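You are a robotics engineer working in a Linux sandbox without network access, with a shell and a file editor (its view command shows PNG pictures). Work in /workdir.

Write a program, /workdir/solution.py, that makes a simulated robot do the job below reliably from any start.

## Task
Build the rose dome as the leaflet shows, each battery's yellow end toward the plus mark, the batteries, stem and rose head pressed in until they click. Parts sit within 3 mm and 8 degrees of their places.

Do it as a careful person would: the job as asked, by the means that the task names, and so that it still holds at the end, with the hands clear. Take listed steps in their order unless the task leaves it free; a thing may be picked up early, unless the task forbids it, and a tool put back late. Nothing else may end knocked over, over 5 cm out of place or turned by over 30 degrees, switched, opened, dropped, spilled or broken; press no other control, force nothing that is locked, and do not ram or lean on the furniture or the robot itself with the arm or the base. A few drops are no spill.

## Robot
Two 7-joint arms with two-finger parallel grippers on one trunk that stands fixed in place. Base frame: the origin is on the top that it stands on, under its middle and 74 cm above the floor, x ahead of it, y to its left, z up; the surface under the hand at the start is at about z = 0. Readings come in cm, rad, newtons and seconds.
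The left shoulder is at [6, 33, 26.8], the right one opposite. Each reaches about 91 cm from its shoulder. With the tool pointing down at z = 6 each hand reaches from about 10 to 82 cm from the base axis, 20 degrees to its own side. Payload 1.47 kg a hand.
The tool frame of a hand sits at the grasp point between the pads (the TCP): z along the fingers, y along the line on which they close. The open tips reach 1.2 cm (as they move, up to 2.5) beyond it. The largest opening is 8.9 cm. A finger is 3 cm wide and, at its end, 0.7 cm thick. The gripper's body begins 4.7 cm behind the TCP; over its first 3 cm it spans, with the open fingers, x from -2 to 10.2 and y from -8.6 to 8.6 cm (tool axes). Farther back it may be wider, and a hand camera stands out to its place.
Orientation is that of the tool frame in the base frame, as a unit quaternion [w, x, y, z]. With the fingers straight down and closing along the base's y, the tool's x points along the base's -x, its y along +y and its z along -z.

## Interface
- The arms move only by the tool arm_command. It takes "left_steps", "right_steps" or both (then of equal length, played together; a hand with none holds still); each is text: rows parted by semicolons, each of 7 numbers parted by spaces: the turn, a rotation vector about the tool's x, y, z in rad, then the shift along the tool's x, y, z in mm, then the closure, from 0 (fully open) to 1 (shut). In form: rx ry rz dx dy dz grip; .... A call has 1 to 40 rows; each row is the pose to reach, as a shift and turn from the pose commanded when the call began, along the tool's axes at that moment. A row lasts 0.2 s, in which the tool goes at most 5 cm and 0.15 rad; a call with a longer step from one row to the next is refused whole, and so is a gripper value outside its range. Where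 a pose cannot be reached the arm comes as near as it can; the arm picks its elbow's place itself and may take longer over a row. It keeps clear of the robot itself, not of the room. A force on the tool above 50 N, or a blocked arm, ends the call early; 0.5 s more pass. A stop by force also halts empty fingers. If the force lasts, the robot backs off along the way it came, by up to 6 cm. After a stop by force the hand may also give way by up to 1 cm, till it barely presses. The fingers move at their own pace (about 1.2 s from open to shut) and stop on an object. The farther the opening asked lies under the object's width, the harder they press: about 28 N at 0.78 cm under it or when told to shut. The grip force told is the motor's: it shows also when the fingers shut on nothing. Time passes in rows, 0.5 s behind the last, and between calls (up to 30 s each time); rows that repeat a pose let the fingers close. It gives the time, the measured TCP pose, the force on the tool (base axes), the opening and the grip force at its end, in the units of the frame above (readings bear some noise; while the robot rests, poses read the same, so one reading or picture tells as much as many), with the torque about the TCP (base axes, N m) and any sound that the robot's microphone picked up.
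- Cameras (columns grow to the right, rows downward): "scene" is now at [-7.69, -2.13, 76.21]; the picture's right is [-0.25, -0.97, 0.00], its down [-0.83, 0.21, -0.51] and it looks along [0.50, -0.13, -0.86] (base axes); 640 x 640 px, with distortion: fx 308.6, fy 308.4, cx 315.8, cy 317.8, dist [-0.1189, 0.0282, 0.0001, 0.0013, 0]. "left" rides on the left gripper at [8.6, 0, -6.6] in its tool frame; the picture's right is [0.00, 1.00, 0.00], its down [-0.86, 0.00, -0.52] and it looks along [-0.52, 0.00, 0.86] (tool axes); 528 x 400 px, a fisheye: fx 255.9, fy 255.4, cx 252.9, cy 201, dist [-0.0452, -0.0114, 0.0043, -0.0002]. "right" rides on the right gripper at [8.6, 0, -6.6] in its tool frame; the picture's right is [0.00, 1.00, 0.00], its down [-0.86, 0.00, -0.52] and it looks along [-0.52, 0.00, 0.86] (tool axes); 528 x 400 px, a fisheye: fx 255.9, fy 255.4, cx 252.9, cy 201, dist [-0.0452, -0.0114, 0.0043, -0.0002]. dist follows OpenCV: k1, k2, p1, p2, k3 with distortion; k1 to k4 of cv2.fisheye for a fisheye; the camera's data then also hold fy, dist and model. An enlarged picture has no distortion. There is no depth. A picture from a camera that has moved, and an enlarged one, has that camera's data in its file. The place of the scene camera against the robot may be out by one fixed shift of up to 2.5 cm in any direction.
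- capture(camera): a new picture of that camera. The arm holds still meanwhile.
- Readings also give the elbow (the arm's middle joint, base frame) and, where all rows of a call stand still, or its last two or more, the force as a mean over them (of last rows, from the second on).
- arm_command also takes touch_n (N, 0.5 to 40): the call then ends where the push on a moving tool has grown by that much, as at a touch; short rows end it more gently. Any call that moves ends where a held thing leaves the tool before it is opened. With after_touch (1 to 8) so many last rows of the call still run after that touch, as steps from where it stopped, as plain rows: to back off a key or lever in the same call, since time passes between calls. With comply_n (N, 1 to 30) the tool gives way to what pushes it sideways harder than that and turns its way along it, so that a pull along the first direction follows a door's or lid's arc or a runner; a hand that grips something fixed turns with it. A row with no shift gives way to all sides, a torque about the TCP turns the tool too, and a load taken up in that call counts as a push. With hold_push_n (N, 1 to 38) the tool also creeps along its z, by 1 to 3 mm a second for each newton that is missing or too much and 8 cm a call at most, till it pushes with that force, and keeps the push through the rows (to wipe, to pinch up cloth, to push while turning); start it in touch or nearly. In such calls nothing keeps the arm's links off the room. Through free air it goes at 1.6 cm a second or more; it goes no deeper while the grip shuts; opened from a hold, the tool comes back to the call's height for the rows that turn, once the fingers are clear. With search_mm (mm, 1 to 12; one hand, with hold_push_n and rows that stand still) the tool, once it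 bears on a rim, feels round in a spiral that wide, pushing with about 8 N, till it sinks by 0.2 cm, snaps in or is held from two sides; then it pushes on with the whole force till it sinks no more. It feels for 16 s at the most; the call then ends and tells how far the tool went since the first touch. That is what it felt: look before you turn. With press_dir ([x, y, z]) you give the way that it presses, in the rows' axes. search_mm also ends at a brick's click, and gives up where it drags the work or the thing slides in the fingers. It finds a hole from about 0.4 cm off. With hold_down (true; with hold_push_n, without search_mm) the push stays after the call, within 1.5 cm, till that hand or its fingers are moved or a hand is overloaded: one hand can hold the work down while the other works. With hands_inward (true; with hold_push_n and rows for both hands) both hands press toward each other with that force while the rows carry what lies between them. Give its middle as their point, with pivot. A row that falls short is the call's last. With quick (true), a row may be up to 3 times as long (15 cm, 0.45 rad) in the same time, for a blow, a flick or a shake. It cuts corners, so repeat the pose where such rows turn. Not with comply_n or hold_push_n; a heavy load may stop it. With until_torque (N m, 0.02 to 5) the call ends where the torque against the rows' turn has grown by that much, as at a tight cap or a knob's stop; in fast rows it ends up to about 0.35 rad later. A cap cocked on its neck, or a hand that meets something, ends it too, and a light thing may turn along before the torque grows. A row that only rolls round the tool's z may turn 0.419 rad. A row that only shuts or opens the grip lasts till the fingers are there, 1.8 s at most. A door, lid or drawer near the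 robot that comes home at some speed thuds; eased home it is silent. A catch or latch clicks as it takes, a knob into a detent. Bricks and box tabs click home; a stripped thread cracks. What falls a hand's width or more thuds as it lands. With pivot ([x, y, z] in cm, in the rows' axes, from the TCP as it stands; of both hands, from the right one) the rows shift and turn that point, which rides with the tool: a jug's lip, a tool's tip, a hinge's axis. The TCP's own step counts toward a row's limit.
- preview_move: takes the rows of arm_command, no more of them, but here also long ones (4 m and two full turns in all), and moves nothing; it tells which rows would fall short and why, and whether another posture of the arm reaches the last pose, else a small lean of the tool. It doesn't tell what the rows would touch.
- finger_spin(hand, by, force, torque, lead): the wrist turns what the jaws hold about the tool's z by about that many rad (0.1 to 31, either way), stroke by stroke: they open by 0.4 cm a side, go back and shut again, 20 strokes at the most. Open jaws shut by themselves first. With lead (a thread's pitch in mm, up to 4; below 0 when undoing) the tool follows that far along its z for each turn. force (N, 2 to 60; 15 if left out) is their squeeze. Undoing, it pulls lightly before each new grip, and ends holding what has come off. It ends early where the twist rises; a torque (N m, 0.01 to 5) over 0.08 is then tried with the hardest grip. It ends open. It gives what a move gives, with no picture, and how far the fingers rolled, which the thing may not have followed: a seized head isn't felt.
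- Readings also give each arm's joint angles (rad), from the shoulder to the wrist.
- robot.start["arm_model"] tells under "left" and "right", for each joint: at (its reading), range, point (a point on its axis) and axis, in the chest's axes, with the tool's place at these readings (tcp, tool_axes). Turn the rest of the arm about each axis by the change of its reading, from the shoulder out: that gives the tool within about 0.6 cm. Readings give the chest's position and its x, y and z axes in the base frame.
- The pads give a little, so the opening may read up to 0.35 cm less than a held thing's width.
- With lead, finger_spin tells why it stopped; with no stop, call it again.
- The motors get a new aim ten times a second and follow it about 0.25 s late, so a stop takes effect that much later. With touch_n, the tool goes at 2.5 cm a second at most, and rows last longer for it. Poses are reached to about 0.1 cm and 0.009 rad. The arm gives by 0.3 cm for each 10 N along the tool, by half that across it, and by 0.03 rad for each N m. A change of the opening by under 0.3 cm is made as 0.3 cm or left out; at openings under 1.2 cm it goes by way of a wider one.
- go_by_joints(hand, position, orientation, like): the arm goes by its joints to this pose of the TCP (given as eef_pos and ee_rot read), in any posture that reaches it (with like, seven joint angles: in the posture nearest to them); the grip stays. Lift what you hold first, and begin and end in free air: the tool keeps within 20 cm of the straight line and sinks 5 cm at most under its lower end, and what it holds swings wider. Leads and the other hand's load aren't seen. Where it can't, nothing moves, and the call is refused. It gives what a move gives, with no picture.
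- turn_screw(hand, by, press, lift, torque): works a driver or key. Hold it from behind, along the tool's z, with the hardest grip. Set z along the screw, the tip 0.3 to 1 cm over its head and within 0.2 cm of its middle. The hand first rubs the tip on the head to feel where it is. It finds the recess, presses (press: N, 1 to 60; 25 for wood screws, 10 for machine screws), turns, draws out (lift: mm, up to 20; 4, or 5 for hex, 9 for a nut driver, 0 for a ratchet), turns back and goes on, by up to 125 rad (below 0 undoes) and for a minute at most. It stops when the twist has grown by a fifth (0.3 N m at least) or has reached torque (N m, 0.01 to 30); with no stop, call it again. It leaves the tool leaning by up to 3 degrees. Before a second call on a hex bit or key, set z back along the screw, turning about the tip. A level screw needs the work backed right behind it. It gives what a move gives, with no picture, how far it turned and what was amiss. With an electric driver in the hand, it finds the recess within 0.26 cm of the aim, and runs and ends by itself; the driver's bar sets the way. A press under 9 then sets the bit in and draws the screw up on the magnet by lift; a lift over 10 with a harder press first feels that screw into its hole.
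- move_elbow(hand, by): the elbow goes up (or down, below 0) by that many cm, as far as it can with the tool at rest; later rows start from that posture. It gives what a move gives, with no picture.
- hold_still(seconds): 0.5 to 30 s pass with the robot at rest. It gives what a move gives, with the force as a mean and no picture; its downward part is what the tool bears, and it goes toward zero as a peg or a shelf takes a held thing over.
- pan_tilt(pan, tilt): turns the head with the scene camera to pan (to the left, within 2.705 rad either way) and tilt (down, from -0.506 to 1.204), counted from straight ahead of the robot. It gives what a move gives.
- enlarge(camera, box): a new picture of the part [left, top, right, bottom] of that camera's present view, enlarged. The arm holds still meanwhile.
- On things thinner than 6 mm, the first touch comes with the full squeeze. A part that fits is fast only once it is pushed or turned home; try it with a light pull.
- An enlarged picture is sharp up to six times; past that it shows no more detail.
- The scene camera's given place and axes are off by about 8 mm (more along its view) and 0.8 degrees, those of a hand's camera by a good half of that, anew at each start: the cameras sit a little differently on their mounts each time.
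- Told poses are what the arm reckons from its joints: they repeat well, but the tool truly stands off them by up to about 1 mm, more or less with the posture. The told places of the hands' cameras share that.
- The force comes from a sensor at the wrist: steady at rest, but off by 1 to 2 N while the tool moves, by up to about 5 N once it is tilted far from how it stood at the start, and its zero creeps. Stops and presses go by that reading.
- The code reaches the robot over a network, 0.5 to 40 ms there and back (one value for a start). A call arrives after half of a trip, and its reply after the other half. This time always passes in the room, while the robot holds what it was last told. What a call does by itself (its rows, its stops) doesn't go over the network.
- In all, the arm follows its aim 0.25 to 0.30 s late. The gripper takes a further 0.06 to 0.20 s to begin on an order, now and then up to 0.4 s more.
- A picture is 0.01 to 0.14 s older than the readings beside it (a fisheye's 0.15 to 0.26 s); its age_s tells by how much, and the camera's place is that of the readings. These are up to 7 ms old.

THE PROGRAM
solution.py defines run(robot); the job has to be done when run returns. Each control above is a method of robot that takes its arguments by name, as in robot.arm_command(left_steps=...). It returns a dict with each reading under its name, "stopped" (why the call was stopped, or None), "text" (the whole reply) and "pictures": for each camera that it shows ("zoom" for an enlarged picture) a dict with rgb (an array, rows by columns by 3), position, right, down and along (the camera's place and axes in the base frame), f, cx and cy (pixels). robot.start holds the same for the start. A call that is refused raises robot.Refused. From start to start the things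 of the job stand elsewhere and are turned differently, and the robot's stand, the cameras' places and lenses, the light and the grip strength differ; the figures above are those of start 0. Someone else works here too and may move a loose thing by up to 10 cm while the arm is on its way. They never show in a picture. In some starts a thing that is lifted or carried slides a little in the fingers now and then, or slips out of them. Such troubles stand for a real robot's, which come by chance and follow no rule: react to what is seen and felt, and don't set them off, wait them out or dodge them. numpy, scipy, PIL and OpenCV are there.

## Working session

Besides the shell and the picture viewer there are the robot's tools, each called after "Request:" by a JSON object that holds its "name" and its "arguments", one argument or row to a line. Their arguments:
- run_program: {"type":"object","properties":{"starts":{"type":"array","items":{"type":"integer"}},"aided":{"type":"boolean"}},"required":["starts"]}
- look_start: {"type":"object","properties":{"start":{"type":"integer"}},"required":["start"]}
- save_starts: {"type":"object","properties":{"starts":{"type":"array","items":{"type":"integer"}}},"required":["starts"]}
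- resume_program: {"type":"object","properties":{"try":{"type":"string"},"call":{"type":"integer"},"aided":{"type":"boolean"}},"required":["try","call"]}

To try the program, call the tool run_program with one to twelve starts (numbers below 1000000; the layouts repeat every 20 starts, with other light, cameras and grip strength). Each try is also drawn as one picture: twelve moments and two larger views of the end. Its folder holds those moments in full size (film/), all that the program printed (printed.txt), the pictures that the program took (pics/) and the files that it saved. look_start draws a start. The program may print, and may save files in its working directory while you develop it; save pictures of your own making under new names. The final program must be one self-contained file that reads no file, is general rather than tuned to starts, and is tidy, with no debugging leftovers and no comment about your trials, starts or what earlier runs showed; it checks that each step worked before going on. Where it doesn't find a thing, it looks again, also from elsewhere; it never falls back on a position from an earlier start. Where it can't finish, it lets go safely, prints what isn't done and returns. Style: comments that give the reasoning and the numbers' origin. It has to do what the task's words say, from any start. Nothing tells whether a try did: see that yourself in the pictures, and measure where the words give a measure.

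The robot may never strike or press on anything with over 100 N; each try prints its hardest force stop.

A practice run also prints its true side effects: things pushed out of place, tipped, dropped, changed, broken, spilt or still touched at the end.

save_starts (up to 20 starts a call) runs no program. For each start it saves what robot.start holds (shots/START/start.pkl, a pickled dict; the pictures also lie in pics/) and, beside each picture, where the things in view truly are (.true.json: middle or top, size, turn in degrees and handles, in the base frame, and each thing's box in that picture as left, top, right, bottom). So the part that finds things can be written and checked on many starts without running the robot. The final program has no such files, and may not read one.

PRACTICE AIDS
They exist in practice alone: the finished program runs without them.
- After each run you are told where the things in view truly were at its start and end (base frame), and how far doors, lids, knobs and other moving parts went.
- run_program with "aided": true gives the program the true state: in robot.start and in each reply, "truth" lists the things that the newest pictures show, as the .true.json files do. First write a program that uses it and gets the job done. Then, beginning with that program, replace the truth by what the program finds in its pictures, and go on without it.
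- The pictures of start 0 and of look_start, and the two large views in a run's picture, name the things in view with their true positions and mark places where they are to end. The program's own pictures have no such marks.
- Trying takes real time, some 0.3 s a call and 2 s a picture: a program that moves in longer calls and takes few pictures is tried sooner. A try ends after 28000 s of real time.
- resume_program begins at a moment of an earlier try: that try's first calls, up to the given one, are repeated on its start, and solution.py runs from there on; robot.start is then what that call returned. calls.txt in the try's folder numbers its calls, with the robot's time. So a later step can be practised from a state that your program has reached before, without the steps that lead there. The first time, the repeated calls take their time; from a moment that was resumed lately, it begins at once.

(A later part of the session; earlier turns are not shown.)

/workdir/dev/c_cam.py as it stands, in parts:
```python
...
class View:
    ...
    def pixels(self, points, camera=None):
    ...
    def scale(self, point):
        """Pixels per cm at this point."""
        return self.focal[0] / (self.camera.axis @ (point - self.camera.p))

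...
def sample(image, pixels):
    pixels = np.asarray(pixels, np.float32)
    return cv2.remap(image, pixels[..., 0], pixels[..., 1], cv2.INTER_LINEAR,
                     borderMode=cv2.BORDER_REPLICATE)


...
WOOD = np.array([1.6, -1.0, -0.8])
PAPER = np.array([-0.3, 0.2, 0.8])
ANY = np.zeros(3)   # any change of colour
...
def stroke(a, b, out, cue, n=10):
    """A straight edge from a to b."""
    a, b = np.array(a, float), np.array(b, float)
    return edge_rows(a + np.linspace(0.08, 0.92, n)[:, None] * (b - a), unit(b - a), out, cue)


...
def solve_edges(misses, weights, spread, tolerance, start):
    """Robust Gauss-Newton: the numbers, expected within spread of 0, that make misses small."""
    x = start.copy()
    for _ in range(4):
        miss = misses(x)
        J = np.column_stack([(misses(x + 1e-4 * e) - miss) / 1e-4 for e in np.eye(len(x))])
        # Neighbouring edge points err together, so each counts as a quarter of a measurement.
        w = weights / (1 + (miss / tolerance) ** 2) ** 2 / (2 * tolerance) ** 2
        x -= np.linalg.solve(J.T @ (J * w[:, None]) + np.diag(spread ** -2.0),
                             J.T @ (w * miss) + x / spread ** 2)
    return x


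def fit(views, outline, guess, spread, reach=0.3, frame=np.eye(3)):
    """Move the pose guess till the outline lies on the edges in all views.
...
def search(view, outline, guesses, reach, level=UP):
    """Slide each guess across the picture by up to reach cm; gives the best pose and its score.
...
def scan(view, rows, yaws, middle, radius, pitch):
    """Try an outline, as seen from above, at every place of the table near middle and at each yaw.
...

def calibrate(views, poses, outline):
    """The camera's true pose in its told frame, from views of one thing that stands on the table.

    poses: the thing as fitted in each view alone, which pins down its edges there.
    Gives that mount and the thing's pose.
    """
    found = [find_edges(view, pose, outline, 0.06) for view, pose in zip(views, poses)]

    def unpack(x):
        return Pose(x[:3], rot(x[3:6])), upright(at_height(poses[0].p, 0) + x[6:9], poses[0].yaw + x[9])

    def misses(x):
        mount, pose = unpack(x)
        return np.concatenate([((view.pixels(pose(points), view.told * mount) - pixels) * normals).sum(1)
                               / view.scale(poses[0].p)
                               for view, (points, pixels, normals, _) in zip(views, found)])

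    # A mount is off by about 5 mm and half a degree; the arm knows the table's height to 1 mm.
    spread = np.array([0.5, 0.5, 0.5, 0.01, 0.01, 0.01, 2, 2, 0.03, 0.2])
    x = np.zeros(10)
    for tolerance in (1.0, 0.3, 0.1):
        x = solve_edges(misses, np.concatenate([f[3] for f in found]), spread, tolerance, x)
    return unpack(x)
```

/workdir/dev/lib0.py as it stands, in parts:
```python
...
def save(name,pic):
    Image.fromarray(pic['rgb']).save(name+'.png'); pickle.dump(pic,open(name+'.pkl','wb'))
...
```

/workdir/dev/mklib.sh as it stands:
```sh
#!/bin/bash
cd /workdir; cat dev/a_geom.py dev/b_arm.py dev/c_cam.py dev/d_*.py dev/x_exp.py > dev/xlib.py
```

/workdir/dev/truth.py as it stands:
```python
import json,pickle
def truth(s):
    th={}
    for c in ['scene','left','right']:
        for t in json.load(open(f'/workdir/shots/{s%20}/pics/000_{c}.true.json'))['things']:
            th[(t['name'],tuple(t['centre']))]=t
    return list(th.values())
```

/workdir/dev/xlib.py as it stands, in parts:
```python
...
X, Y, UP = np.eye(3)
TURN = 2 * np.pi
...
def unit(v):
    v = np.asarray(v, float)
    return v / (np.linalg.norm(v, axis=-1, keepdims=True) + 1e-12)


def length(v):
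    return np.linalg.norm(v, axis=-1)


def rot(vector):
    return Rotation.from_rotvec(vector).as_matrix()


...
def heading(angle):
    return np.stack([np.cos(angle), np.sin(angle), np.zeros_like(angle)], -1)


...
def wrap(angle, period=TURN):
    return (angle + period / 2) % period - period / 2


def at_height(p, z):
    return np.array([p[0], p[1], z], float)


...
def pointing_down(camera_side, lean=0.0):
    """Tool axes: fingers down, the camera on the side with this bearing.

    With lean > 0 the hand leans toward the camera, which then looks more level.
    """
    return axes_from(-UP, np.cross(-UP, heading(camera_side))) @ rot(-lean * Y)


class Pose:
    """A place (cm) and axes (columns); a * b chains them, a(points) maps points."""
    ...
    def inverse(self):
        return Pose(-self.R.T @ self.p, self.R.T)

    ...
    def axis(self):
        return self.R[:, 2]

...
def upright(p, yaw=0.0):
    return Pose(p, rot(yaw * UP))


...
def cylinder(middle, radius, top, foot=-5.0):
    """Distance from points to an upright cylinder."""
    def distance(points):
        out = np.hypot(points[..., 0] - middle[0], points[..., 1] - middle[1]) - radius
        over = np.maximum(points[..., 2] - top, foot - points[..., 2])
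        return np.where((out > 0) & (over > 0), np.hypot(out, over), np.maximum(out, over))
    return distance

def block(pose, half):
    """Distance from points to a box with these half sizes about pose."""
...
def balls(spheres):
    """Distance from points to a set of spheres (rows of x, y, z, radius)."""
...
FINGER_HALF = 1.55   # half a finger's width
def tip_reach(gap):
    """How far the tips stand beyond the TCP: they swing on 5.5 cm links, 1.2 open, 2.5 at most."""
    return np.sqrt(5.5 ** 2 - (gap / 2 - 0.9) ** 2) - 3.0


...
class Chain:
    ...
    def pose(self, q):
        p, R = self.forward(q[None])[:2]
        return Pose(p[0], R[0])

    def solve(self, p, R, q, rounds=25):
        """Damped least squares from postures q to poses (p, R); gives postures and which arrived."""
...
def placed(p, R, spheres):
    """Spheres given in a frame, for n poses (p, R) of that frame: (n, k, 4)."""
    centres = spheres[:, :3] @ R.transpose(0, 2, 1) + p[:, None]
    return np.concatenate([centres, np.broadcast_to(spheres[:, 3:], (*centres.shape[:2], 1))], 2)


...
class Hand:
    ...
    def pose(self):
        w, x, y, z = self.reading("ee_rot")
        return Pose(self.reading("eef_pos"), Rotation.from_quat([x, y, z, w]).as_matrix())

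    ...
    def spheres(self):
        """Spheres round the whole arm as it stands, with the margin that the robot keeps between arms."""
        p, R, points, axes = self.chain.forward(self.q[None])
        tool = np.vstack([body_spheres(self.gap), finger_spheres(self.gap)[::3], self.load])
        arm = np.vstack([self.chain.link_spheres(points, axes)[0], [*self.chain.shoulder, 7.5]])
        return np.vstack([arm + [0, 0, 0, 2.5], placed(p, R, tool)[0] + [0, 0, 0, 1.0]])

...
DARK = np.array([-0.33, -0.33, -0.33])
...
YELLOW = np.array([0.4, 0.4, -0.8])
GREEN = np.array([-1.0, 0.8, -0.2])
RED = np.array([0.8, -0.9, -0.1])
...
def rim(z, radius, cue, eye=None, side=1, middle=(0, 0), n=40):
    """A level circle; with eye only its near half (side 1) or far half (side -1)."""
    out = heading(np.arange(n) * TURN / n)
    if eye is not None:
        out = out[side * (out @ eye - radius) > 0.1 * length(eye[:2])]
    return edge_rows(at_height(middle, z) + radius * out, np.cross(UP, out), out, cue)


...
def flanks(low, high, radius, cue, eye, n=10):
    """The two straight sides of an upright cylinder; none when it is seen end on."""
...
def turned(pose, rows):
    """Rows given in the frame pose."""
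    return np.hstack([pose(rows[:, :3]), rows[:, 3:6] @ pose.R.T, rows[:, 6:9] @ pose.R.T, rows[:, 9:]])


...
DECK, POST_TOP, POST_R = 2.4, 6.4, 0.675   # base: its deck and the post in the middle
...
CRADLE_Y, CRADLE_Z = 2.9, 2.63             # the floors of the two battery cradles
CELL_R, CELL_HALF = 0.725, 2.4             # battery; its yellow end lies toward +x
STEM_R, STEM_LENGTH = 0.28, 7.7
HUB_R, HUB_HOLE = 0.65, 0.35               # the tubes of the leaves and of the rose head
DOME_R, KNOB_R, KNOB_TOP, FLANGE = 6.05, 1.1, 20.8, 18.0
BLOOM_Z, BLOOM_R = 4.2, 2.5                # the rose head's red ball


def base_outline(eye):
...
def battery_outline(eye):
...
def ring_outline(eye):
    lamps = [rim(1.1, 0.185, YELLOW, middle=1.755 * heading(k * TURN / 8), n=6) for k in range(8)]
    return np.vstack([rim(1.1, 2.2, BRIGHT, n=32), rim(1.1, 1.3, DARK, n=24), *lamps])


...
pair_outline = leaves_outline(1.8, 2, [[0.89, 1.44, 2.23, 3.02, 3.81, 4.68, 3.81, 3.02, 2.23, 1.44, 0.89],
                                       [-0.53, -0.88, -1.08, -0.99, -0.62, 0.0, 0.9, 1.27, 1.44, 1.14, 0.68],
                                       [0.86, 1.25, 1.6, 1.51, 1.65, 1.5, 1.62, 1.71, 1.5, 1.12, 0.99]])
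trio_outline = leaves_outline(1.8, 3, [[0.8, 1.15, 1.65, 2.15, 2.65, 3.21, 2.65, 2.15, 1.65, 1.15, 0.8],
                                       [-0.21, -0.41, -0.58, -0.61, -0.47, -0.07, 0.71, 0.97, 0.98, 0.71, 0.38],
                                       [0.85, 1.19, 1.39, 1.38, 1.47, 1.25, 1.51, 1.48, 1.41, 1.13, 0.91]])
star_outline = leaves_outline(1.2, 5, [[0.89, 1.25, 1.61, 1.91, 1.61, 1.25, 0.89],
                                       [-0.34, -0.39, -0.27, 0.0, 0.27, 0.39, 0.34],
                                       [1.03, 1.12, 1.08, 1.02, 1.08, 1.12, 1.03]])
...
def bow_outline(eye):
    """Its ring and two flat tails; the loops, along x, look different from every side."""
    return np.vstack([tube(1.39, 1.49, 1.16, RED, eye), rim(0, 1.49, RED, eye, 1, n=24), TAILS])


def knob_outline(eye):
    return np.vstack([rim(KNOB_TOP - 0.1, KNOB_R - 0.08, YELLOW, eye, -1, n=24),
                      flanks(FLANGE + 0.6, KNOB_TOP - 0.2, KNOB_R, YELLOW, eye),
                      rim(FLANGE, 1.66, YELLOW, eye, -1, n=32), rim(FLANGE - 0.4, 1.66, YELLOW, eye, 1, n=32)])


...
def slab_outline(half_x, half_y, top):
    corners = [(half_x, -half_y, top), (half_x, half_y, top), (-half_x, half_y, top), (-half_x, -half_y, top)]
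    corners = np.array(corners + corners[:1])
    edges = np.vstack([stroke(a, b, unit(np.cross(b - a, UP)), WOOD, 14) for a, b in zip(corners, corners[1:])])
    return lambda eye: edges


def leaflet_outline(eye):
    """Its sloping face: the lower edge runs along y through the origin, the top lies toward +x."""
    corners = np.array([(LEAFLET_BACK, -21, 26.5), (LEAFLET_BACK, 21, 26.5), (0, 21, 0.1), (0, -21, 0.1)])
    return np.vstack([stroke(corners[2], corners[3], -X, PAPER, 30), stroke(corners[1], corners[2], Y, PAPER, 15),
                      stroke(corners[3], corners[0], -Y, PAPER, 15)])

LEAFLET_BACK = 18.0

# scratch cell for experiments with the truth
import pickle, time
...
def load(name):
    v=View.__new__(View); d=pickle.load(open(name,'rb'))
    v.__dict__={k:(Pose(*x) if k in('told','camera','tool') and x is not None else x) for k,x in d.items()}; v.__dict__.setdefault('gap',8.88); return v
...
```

View /tmp/m.png

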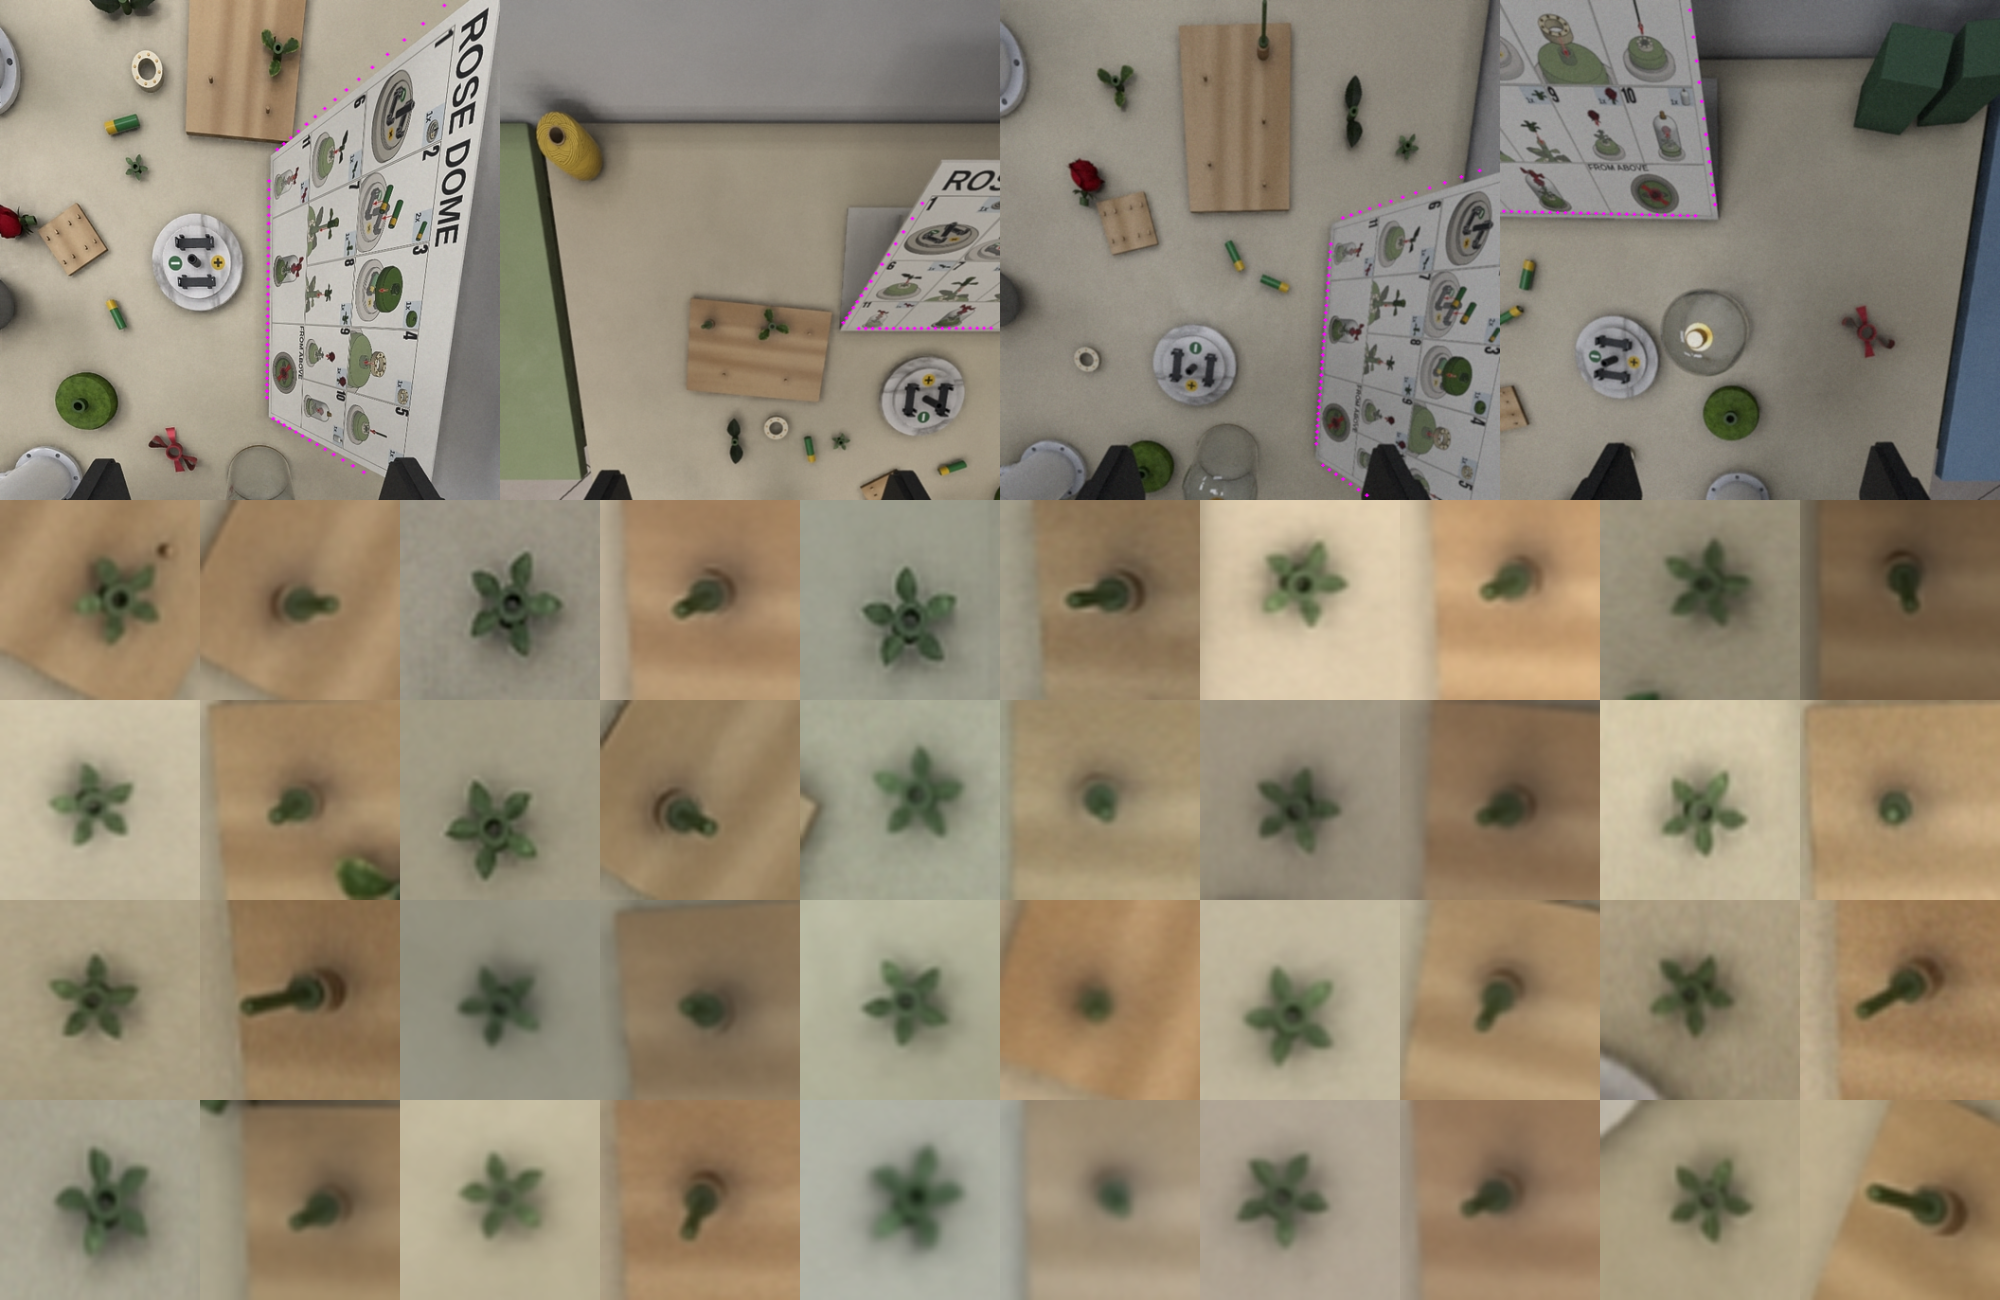

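```bash
cd /workdir
python3 - <<'E'
s=open('dev/c_cam.py').read()
s=s.replace("PAPER = np.array([-0.3, 0.2, 0.8])","PAPER = np.array([-2.0, 0.0, 2.0])")
s=s.replace("    for _ in range(4):\n        i, j","    for _ in range(6):\n        i, j")
s=s.replace('''def calibrate(''','''def crossing(eyes, points, guess):
    """Where the lines from the eyes through these points meet; guess settles what they leave open."""
    across = [np.eye(3) - np.outer(way, way) for way in unit(np.array(points) - eyes)]
    weak = 0.001 * np.eye(3)
    return np.linalg.solve(sum(across) + weak, sum(a @ eye for a, eye in zip(across, eyes)) + weak @ guess)


def locate(views, outline, guesses, reach, spread):
    """Find an outline within reach cm of one of the guesses in each view, then fit it in all."""
    found = [search(view, outline, guesses, reach) for view in views]
    best = max(found, key=lambda f: f[1])[0]
    middle = best.R @ outline(100 * UP)[:, :3].mean(0)
    points = [pose.p + middle for pose, _ in found]
    met = crossing([view.camera.p for view in views], points, best.p + middle) - middle
    if length(met - best.p) < 3 * spread[2] + 0.3:
        best = Pose(met, best.R)
    return fit(views, outline, best, spread)


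def calibrate(''')
open('dev/c_cam.py','w').write(s)
s=open('dev/d_parts.py').read()
s=s[:s.index('def leaflet_outline')]+'''def leaflet_outline(eye):
    """Its sloping face: the lower edge runs along y through the origin, the top lies toward +x."""
    foot, top = np.array([0, 21, 0.1]), np.array([0.55 * LEAFLET_BACK, 21, 0.55 * LEAFLET_TOP])
    flip = np.array([1, -1, 1])
    return np.vstack([stroke(foot, foot * flip, -X, PAPER, 24), stroke(foot, top, Y, PAPER, 14),
                      stroke(foot * flip, top * flip, -Y, PAPER, 14)])


'''
s=s.replace('''the rose head's red ball
''','''the rose head's red ball
LEAFLET_BACK, LEAFLET_TOP = 14.3, 26.5     # its top edge, from its lower one
''')
open('dev/d_parts.py','w').write(s)
s=open('dev/b_arm.py').read()
s=s.replace('''    def distance(points):
        square = ((points ** 2).sum(-1)[..., None] + (spheres[:, :3] ** 2).sum(-1)
                  - 2 * points @ spheres[:, :3].T)
        return (np.sqrt(np.maximum(square, 0)) - spheres[:, 3]).min(-1)
''','''    low, high = (spheres[:, :3] - spheres[:, 3:]).min(0), (spheres[:, :3] + spheres[:, 3:]).max(0)

    def distance(points):
        far = np.maximum(low - points, points - high).max(-1)   # enough for points well away
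        near = points[far < 12]
        square = (near ** 2).sum(1)[:, None] + (spheres[:, :3] ** 2).sum(1) - 2 * near @ spheres[:, :3].T
        far[far < 12] = (np.sqrt(np.maximum(square, 0)) - spheres[:, 3]).min(1)
        return far
''')
open('dev/b_arm.py','w').write(s)
E
cat > /tmp/t.py <<'E'
import sys; sys.path.insert(0,'dev')
from xlib import *
from truth import truth
ims=[]
for n,hx,hy,z in(('board',12,8,1),('rest',4,4,.8)):
  for s in (1,8,13):
    t=[t for t in truth(s) if t['name'].endswith(n)][0]; P=upright(at_height(t['centre'],0),np.radians(t['yaw']))
    v=min([load(f'sv/{s}/w{k}.pkl') for k in range(7)],key=lambda v:length(v.camera.p-P.p))
    o=slab_outline(hx,hy,z); P=search(v,o,[P],2)[0]; P=fit([v],o,P,[1,1,.01,.001,.001,.1],.6)[0]
    G=np.stack([*np.meshgrid(np.linspace(-hx-1,hx+1,520),np.linspace(hy+1,-hy-1,int(520*(hy+1)/(hx+1)))),np.full((int(520*(hy+1)/(hx+1)),520),z+.3)],-1)
    im=sample(v.rgb,v.pixels(P(G))); ims.append(im)
    st=[t for t in truth(s) if t['name'].endswith('stem')][0]; print(n,t['yaw'],upright(at_height(t['centre'],0),np.radians(t['yaw'])).inverse()(st['centre']))
Image.fromarray(np.vstack([np.hstack(ims[:3]),np.hstack(ims[3:])])).save('/tmp/m.png')
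E
dev/mklib.sh; python3 /tmp/t.py
```

```text
board -90.0 [-8.5  4.   5.1]
board -95.0 [-8.388  4.084  5.1  ]
board -101.0 [-8.431  4.066  5.1  ]
rest -90.0 [-24.5  19.5   5.1]
rest -60.0 [-12.758  45.702   5.1  ]
rest -90.0 [-26.7  15.3   5.1]
```

View /tmp/m.png

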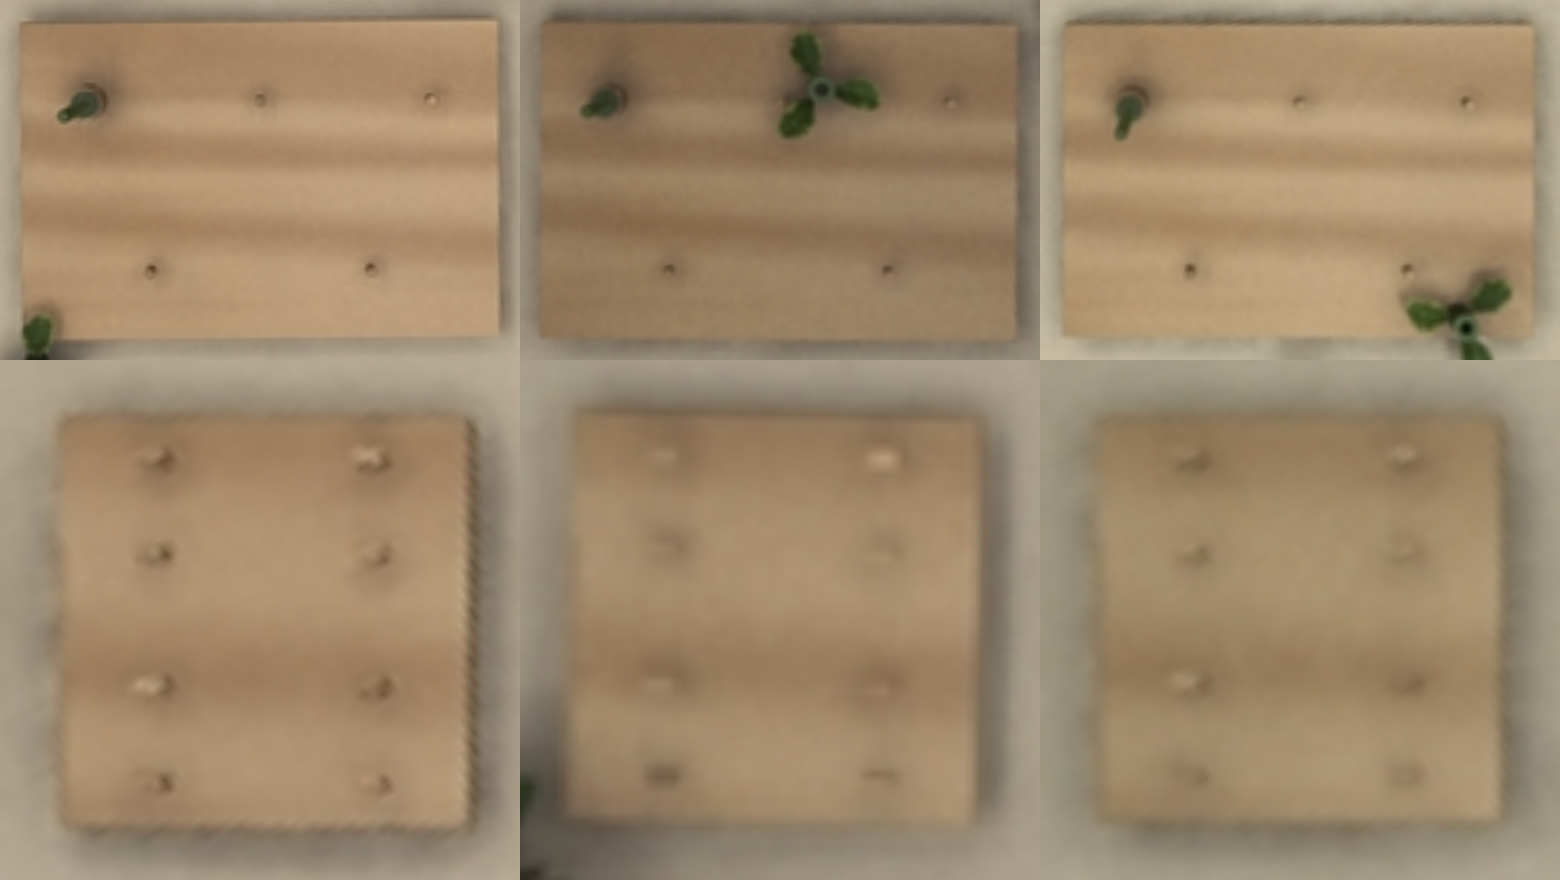

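```bash
cd /workdir; cat > dev/e_things.py <<'E'
# ---------------------------------------------------------------- the things on the table

ABOVE = 100 * UP


def by_hue(rows):
    """The same rows, deaf to brightness: shadows and black things then count for nothing."""
    cues = rows[:, 9:]
    tinted = np.ptp(cues, axis=1, keepdims=True) > 0
    return np.hstack([rows[:, :9], np.where(tinted, 1.5 * (cues - cues.mean(1, keepdims=True)), cues)])


def widened(rows, by):
    """The same rows, scanned with a longer step from inside to outside."""
    return rows * ([1] * 6 + [by] * 3 + [1] * 3)


def beads(radius, z, size, count, turn=0.0):
    """So many spheres of this size on a level circle."""
    middles = radius * heading(turn + np.arange(count) * TURN / count) + z * UP
    return np.column_stack([middles, np.full(count, size)])


def pole(heights, size):
    return np.array([(0, 0, z, size) for z in heights], float)


class Thing:
    """Something that is found from above and that the arms keep clear of."""

    def __init__(self, name, outline, solid, turns, core, sure, plan=None, pitch=0.25):
        self.name, self.outline = name, outline
        self.solid = np.vstack(solid)   # spheres that fill it
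        self.turns = turns              # how often it looks the same in a full turn; 0: round
        self.core = core                # radius of the patch of table that it has to itself
        self.sure = sure                # scan score from which it counts as seen
        self.plan = outline(ABOVE) if plan is None else plan
        self.pitch = pitch
        self.pose = None                # unknown till it is seen
        self.seat = None                # its pose in the base's frame, once it is fitted

    def yaws(self):
        """Steps that move its outer edge by under three scan cells."""
        if not self.turns:
            return np.zeros(1)
        span = TURN / self.turns
        return np.linspace(0, span, int(span * length(self.plan[:, :2]).max() / (2.6 * self.pitch)) + 2)[:-1]

    def obstacles(self):
        return [balls(placed(self.pose.p[None], self.pose.R[None], self.solid)[0])]


class Board(Thing):
    """A wooden plate; parts may lie on it."""

    def __init__(self, name, half, pegs, turns, sure, pitch):
        super().__init__(name, slab_outline(*half), pegs, turns, 0, sure, pitch=pitch)
        self.half = np.array(half)

    def obstacles(self):
        return super().obstacles() + [block(self.pose, self.half)]


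class Leaflet(Thing):
    def __init__(self):
        super().__init__("leaflet", leaflet_outline, [pole([0], 0)], 1, 0, 0.45,
                         widened(leaflet_outline(ABOVE), 1.5), 0.5)

    def yaws(self):
        return np.radians(np.arange(-30, 31, 2.0))   # it stands facing the robot

    def obstacles(self):
        back, face = self.pose.inverse(), unit([-LEAFLET_TOP, 0, LEAFLET_BACK])

        def distance(points):
            p = back(points)
            return np.maximum.reduce([p @ face, np.abs(p[..., 1]) - 21, p[..., 2] - LEAFLET_TOP, p[..., 0] - 19.3])
        return [distance]


# ---------------------------------------------------------------- the parts and their grips

ROUND = np.arange(16) * TURN / 16
LEANS = (0.0, 0.22, -0.22, 0.42, -0.42)


class Grip:
    """Where the tool is in the part's frame when it holds it, and how wide it opens before."""

    def __init__(self, pose, wide, cost):
        self.pose, self.wide, self.cost = pose, wide, cost


def grips(sides, leans, low, contact, width, wide, across=0.0, cost=0.0):
    """Grips from above with the camera toward each of the bearings sides.

    The fingers' lowest corner is at height low, and at height contact the pads' middle is on
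    the part's axis. across: the grip's middle lies so far off the axis, along the tool's y.
    """
    made = []
    for lean in leans:
        slope, rise = np.tan(abs(lean)) + 1e-9, contact - low
        covered = min(rise / slope, 2 * FINGER_HALF / np.cos(lean) - rise * slope)
        way = 1 if lean >= 0 else -1
        for side in sides:
            R = pointing_down(side, lean)
            corner = low * UP + way * (covered - rise * slope) / 2 * heading(side)
            tcp = corner + R @ [-way * FINGER_HALF, across, -tip_reach(width)]
            made.append(Grip(Pose(tcp, R), wide, cost + 5 * abs(lean)))
    return made


class Part(Thing):
    """A thing that is built in: how it is gripped and where it goes."""

    def fitting(self, grips, widths, height, lead, click=False, squeeze=0.0):
        self.grips = grips
        self.widths = widths     # least and greatest opening while it is held
        self.height = height     # of its foot in the finished dome
        self.lead = lead         # how far above that it meets what guides it
        self.click = click
        self.squeeze = squeeze   # the opening that is asked for to hold it
        return self

    def seats(self):
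        """Its poses in the finished dome, in the base's frame; the leaflet lines all up with x."""
        count = self.turns or len(ROUND)
        return [upright(self.height * UP, k * TURN / count) for k in range(count)]


class Battery(Part):
    def __init__(self):
        solid = [(x, 0, CELL_R, CELL_R) for x in np.linspace(-1.8, 1.8, 5)]
        super().__init__("battery", battery_outline, solid, 1, 0.7, 0.75, by_hue(battery_outline(ABOVE)))
        self.fitting(grips([0, np.pi], LEANS, 0.25, CELL_R, 1.4, 3.4), (1.1, 1.7), CRADLE_Z + 0.05, 1.5, click=True)

    def seats(self):
        """In either cradle, rolled by 0.2 rad: leaning so, the inner finger misses the post."""
        middle = Pose(CELL_R * UP)
        return [Pose([0, side * CRADLE_Y, self.height]) * middle * Pose(R=rot(-0.2 * side * X)) * middle.inverse()
                for side in (1, -1)]


class Rose(Part):
    """It lies on its side. The pads take its bloom from above; the tool leans to stand it up."""

    def __init__(self):
        solid = [pole([BLOOM_Z], BLOOM_R), pole([0.6], 0.85), pole([1.8], 1.1)]
        super().__init__("rose head", socket_outline, solid, 0, 2.0, 0.85, by_hue(rim(2.4, 2.3, RED)), 0.4)
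        made = []
        for lean in np.radians([35, 45, 55, 65, 75, 85]):
            for side in ROUND:
                R = pointing_down(side, lean)
                # The tips reach 1.3 cm past the bloom's middle.
                made.append(Grip(Pose(BLOOM_Z * UP + R[:, 2] * (1.3 - tip_reach(5.0)), R), 7.2, 2 * abs(lean - 0.9)))
        self.fitting(made, (4.0, 5.8), 11.6, 0.9, click=True)


def leaf_part(name, outline, count, height, leaf, sure, pitch, plan):
    solid = [pole([0.6, height - 0.6], 0.7)] + [beads(r, z, size, count) for r, z, size in leaf]
    return Part(name, outline, solid, count, 0.7, sure, plan, pitch)


def along_leaves(count, leans, low, contact, width, across):
    """One pad on a leaf's tip, the other against the two leaves opposite."""
    leaves = np.arange(count) * TURN / count
    return [grip for way in (1, -1) for grip in grips(leaves + way * np.pi / 2, leans, low, contact,
                                                      width, width + 1.7, way * across)]


def make_parts():
    """The parts in the leaflet's order."""
    cover = Part("moss cover", cover_outline, [beads(3.9, 1.3, 1.35, 16), pole([1.4], 1.4), pole([2.9], 1.3)],
                 0, 5.0, 0.65, by_hue(np.vstack([rim(1.5, 5.2, GREEN), rim(4, 1.2, -YELLOW, n=12)])), 0.4)
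    cover.fitting(grips(ROUND, LEANS, 2.95, 3.6, 2.3, 4.2), (1.9, 2.7), DECK, 4.0)

    ring = Part("light ring", ring_outline, [beads(1.7, 0.55, 0.58, 12)], 8, 2.0, 0.73, ring_outline(ABOVE)[:56], 0.2)
    ring.fitting(grips(ROUND, LEANS, 0.2, 0.7, 4.3, 6.0), (3.8, 4.7), 5.2, 1.2)

    shaft = np.vstack([rim(z + 1.2, STEM_R, GREEN, n=8) for z in (3, 4, 5, 6, 7, 7.5)] + [rim(3.2, HUB_R, GREEN, n=16)])
    stem = Part("stem", stem_outline, [pole(np.arange(0.3, 7.5, 0.59), 0.33), pole([1.8], 0.68)], 0, 0.7, 0.5, shaft, 0.2)
    stem.fitting(grips(ROUND, LEANS[:3], 2.1, 3.6, 0.6, 3.0), (0.3, 0.9), 4.8, 1.6, click=True)

    pair = leaf_part("leaf pair", pair_outline, 2, 1.8, [(1.5, 1.1, 0.8), (2.5, 1.3, 1.2), (3.8, 1.5, 0.8)],
                     0.7, 0.25, pair_outline(ABOVE)[48:])
    pair.fitting(grips([0, np.pi], LEANS, 0.3, 1.2, 2.0, 4.4), (1.1, 2.8), 6.8, 5.7)

    trio = leaf_part("leaf trio", trio_outline, 3, 1.8, [(1.4, 1.2, 0.6), (2.3, 1.2, 0.8)],
                     0.72, 0.25, trio_outline(ABOVE)[48:])
    trio.fitting(along_leaves(3, LEANS, 0.3, 1.3, 4.8, 0.78), (3.6, 5.3), 8.6, 3.9)

    star = leaf_part("sepal star", star_outline, 5, 1.2, [(1.4, 1.0, 0.45)], 0.5, 0.2,
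                     np.vstack([star_outline(ABOVE)[48:], widened(by_hue(rim(1.1, 1.55, GREEN, n=20)), 3.5)]))
    star.fitting(along_leaves(5, (0.0, 0.18, -0.18, 0.35, -0.35), 0.2, 1.05, 3.45, 0.17), (2.7, 3.9), 10.4, 2.1)

    # The thin gold band is scanned as two steps, each with its inner sample on the band.
    band = [rim(0.2, DOME_R - 0.1 + 0.27 * way, way * (YELLOW + DARK), n=24) for way in (1, -1)]
    dome = Part("dome", dome_outline, [beads(5.1, 1.0, 1.0, 16), pole([6.1, 9, 11.6], 6.1), pole([18, 19.7], 1.2)], 0, 5.8,
                0.36, np.vstack(band + [rim(FLANGE, 1.66, YELLOW, n=32), rim(20.5, KNOB_R, YELLOW, n=16)]))
    dome.fitting(grips(ROUND, LEANS, 18.5, 19.7, 2.1, 4.2), (1.7, 2.5), 1.6, 3.6)

    loops = [beads(r, z, size, 2) for r, z, size in ((2.2, 0.8, 0.6), (3.7, 1.0, 1.0), (3.9, 1.9, 0.9))]
    tails = [beads(r, 0.4, size, 2, np.radians(-48)) for r, size in ((2.4, 0.5), (3.9, 0.8))]
    bow = Part("bow", bow_outline, [pole([0.6], 1.4), *loops, *tails], 2, 1.5, 0.62, by_hue(bow_outline(ABOVE)))
    # Its ring is soft: an opening of 2.7 cm holds it with 2 to 3 N and leaves it round.
    bow.fitting(grips([-0.47, np.pi - 0.47], LEANS, 0.2, 0.8, 2.8, 4.3), (2.5, 3.1), 1.6 + FLANGE, 2.8, squeeze=2.7)
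    return [Battery(), Battery(), cover, ring, stem, pair, trio, star, Rose(), dome, bow]


def make_base():
    solid = [beads(6.5, 0.8, 0.9, 28), beads(3.9, 1.9, 1.5, 12), pole([3.0, 3.9, 4.8, 5.7], 0.72)]
    return Thing("base", base_outline, solid, 1, 7.0, 0.72, base_outline(ABOVE)[::2], 0.33)


def make_boards():
    """The peg board, with the stem's socket at (-8.5, 4), and the small battery rest."""
    pegs = [(0, 4, 1.7, 0.3), (8.5, 4, 1.7, 0.3), (-5.5, -4.5, 1.7, 0.3), (5.5, -4.5, 1.7, 0.3), (-8.5, 4, 1.9, 0.9)]
    return [Board("peg board", (12, 8, 1.0), pegs, 2, 0.55, 0.5), Board("rest", (4, 4, 0.8), [pole([0], 0)], 4, 0.58, 0.33)]


E
python3 - <<'E'
s=open('dev/d_parts.py').read()
s=s.replace('''def knob_outline''','''def socket_outline(eye):
    """The green tube under the rose head, seen from any side."""
    rows = [flanks(0, 1.1, HUB_R - 0.02, GREEN, eye), rim(0, HUB_R - 0.02, GREEN, eye, 1 if eye[2] > 0 else -1, n=24)]
    if eye[2] < -0.3 * length(eye[:2]):
        rows.append(rim(0, HUB_HOLE, DARK, n=12))
    return np.vstack(rows)


def knob_outline''')
open('dev/d_parts.py','w').write(s)
E
cat > dev/f_table.py <<'E'
# ---------------------------------------------------------------- what is known of the table

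class Table:
    """The things and where they were last seen."""

    def __init__(self):
        self.leaflet, self.boards, self.base, self.parts = Leaflet(), make_boards(), make_base(), make_parts()
        self.cover, self.ring, self.stem = self.parts[2:5]
        self.rose, self.dome = self.parts[8:10]
        # Plain shapes are looked for last, when the others have claimed their places.
        self.things = [self.leaflet, *self.boards, self.base] + [self.parts[i] for i in (2, 8, 9, 10, 0, 1, 5, 6, 3, 7, 4)]

    def middle(self, thing, pose=None):
        return (pose or thing.pose)(BLOOM_Z * UP if thing is self.rose else np.zeros(3))

    def possible(self, thing, pose, view):
        """Not so, if another thing is there, or the leaflet is in the way: it shows the parts too."""
        p = pose.p
        if not -5 < p[0] < 74 or any(length(p[:2] - foot) < 8 for foot in ([6, 33], [6, -33], [0, 0])):
            return False
        if thing is self.leaflet:
            return p[0] > 35 and abs(p[1]) < 35
        if self.leaflet.pose is not None:
            way = p + np.linspace(0.02, 1, 40)[:, None] * (view.camera.p - p)
            if self.leaflet.obstacles()[0](way).min() < -0.3:
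                return False
        return not any(other is not thing and other.pose is not None and other.core and thing.core
                       and length((self.middle(other) - p)[:2]) < other.core + thing.core - 0.5
                       for other in self.things)

    def spot(self, thing, views, near=None, radius=34.0, raised=0.0):
        """Scan the views for a thing, near a place or under each camera; gives pose and score."""
        plan = turned(Pose(raised * UP), thing.plan)
        hits = [(pose, score, view) for view in views
                for pose, score in scan(view, plan, thing.yaws(), view.camera.p if near is None else near, radius, thing.pitch)
                if score > 0.7 * thing.sure and self.possible(thing, pose, view)]
        best, merit = None, 0.0
        for pose, score, view in hits:
            same = [h for h in hits if h[2] is not view and length(h[0].p - pose.p) < 2.5]
            total = score + 0.15 * max([h[1] for h in same], default=0)
            if score >= thing.sure and total > merit:
                best, merit = [(pose, score, view)] + same, total
        if best is None:
            return None, 0.0
        pose, height = best[0][0], plan[:, 2].mean() * UP
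        met = crossing([h[2].camera.p for h in best], [h[0].p + height for h in best], pose.p + height) - height
        return Pose(met if thing.core and -1.5 < met[2] < 2.5 else pose.p, pose.R), best[0][1]

E
sed -i 's#dev/d_\*.py#dev/[d-g]_*.py#' dev/mklib.sh; dev/mklib.sh
cat > dev/scan1.py <<'E'
import sys,time; sys.path.insert(0,'dev')
from xlib import *
from truth import truth
def tp(t,n):
    c=np.array(t['centre']);y=np.radians(t['yaw'])
    if n=='trio': c=c-.55*heading(y)
    if n=='leaflet': c=c-9.65*heading(y+np.pi/2); y+=np.pi/2
    return c,y
res={}
for s in map(int,sys.argv[1:]):
    V=[load(f'sv/{s}/w{k}.pkl') for k in range(7)]; T=Table(); t0=time.time(); o=[]
    for th in T.things:
        P,sc=T.spot(th,V); n=th.name.split()[-1]
        if P is not None: th.pose=P if th is not T.rose else Pose(P.p-BLOOM_Z*UP+2.4*UP)
        tt=[tp(t,n) for t in truth(s) if t['name'].endswith(n)]
        if P is None: o.append(n[:4]+':NONE'); continue
        if not tt: o.append(f'{n[:4]}:{sc*100:.0f}?'); continue
        c,y=min(tt,key=lambda t:length((t[0]-P.p)[:2])); e=length((c-P.p)[:2]); dy=np.degrees(wrap(y-P.yaw,TURN/th.turns)) if th.turns and n!='ring' else 0
        res.setdefault(n,[]).append((sc,e,abs(dy),P.p[2]))
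        if e>1.6 or abs(dy)>14: o.append(f'{n[:4]}:{sc*100:.0f} e{e:.1f} y{dy:.0f} {P.p.round()}')
    print(s,'%.1fs'%(time.time()-t0),*o)
for n,r in res.items(): r=np.array(r); print(n,'minscore %.2f maxerr %.1f yaw %.0f z %.1f..%.1f'%(r[:,0].min(),r[:,1].max(),r[:,2].max(),r[:,3].min(),r[:,3].max()))
E
(python3 dev/scan1.py 0 1 2 3 4 5 6 7 8 9 > /tmp/a.txt &  python3 dev/scan1.py 10 11 12 13 14 15 16 17 18 19 > /tmp/b.txt; wait); cat /tmp/a.txt /tmp/b.txt
```

```text
/workdir/dev/xlib.py:570: RuntimeWarning: divide by zero encountered in scalar divide
  return self.focal[0] / (self.camera.axis @ (point - self.camera.p))
Traceback (most recent call last):
  File "/workdir/dev/scan1.py", line 13, in <module>
    P,sc=T.spot(th,V); n=th.name.split()[-1]
         ~~~~~~^^^^^^
  File "/workdir/dev/xlib.py", line 1204, in spot
    for pose, score in scan(view, plan, thing.yaws(), view.camera.p if near is None else near, radius, thing.pitch)
                       ~~~~^^^^^^^^^^^^^^^^^^^^^^^^^^^^^^^^^^^^^^^^^^^^^^^^^^^^^^^^^^^^^^^^^^^^^^^^^^^^^^^^^^^^^^^^
  File "/workdir/dev/xlib.py", line 758, in scan
    image = cv2.GaussianBlur(view.shades, (0, 0), max(0.01, 0.5 * pitch * view.scale(middle) - 1))
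cv2.error: OpenCV(4.12.0) /io/opencv/modules/imgproc/src/smooth.dispatch.cpp:293: error: (-215:Assertion failed) ksize.width > 0 && ksize.width % 2 == 1 && ksize.height > 0 && ksize.height % 2 == 1 in function 'createGaussianKernels'

/workdir/dev/xlib.py:570: RuntimeWarning: divide by zero encountered in scalar divide
  return self.focal[0] / (self.camera.axis @ (point - self.camera.p))
Traceback (most recent call last):
  File "/workdir/dev/scan1.py", line 13, in <module>
    P,sc=T.spot(th,V); n=th.name.split()[-1]
         ~~~~~~^^^^^^
  File "/workdir/dev/xlib.py", line 1204, in spot
    for pose, score in scan(view, plan, thing.yaws(), view.camera.p if near is None else near, radius, thing.pitch)
                       ~~~~^^^^^^^^^^^^^^^^^^^^^^^^^^^^^^^^^^^^^^^^^^^^^^^^^^^^^^^^^^^^^^^^^^^^^^^^^^^^^^^^^^^^^^^^
  File "/workdir/dev/xlib.py", line 758, in scan
    image = cv2.GaussianBlur(view.shades, (0, 0), max(0.01, 0.5 * pitch * view.scale(middle) - 1))
cv2.error: OpenCV(4.12.0) /io/opencv/modules/imgproc/src/smooth.dispatch.cpp:293: error: (-215:Assertion failed) ksize.width > 0 && ksize.width % 2 == 1 && ksize.height > 0 && ksize.height % 2 == 1 in function 'createGaussianKernels'
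```

```bash
cd /workdir; python3 - <<'E'
s=open('dev/c_cam.py').read()
s=s.replace("return self.focal[0] / (self.camera.axis @ (point - self.camera.p))","return self.focal[0] / max(self.camera.axis @ (point - self.camera.p), 5.0)")
s=s.replace("0.5 * pitch * view.scale(middle) - 1))","0.5 * pitch * view.scale(at_height(middle, 0)) - 1))")
open('dev/c_cam.py','w').write(s)
E
dev/mklib.sh; (python3 dev/scan1.py 0 1 2 3 4 5 6 7 8 9 > /tmp/a.txt &  python3 dev/scan1.py 10 11 12 13 14 15 16 17 18 19 > /tmp/b.txt; wait); cat /tmp/a.txt /tmp/b.txt
```

```text
0 7.0s rest:67?
1 7.1s
2 6.9s
3 6.9s
4 7.2s rest:84? head:100 e1.9 y0 [49. 32.  0.]
5 7.1s
6 7.1s rest:81 e1.9 y0 [23. 11.  0.]
7 7.1s batt:95 e1.6 y5 [62. 27.  0.]
8 7.2s
9 7.0s
leaflet minscore 0.60 maxerr 1.2 yaw 1 z 0.0..0.0
board minscore 0.78 maxerr 1.2 yaw 2 z 0.0..0.0
base minscore 0.95 maxerr 1.1 yaw 5 z -0.9..0.1
cover minscore 0.96 maxerr 1.1 yaw 0 z -1.4..1.8
head minscore 0.98 maxerr 1.9 yaw 0 z -1.3..0.8
dome minscore 0.45 maxerr 0.9 yaw 0 z -1.3..0.5
bow minscore 0.70 maxerr 1.1 yaw 4 z -1.0..0.4
battery minscore 0.93 maxerr 1.6 yaw 7 z -0.9..0.9
pair minscore 0.88 maxerr 0.5 yaw 4 z -1.2..0.8
trio minscore 0.85 maxerr 0.9 yaw 5 z -1.5..1.8
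ring minscore 0.85 maxerr 0.6 yaw 0 z -1.1..0.4
star minscore 0.64 maxerr 0.7 yaw 7 z -1.0..1.2
stem minscore 0.73 maxerr 1.0 yaw 0 z -1.5..0.4
rest minscore 0.63 maxerr 1.9 yaw 6 z 0.0..0.0
10 7.0s
11 7.1s rest:85 e2.0 y0 [27. 13.  0.]
12 7.0s
13 6.9s
14 7.2s
15 7.2s
16 7.0s
17 7.2s
18 7.0s
19 6.4s
leaflet minscore 0.66 maxerr 1.5 yaw 2 z 0.0..0.0
board minscore 0.75 maxerr 1.3 yaw 2 z 0.0..0.0
rest minscore 0.61 maxerr 2.0 yaw 5 z 0.0..0.0
base minscore 0.91 maxerr 0.8 yaw 6 z -1.1..0.8
cover minscore 0.94 maxerr 0.8 yaw 0 z -1.4..0.6
head minscore 0.95 maxerr 1.6 yaw 0 z -1.2..1.7
dome minscore 0.49 maxerr 1.3 yaw 0 z -0.8..0.1
bow minscore 0.71 maxerr 1.0 yaw 2 z -0.8..1.3
battery minscore 0.92 maxerr 0.8 yaw 7 z -1.4..1.0
pair minscore 0.88 maxerr 0.8 yaw 4 z -0.5..0.8
trio minscore 0.84 maxerr 1.2 yaw 6 z -0.7..1.4
ring minscore 0.87 maxerr 0.5 yaw 0 z -1.0..0.4
star minscore 0.59 maxerr 0.8 yaw 6 z -1.2..0.3
stem minscore 0.64 maxerr 1.2 yaw 0 z -1.3..1.3
```

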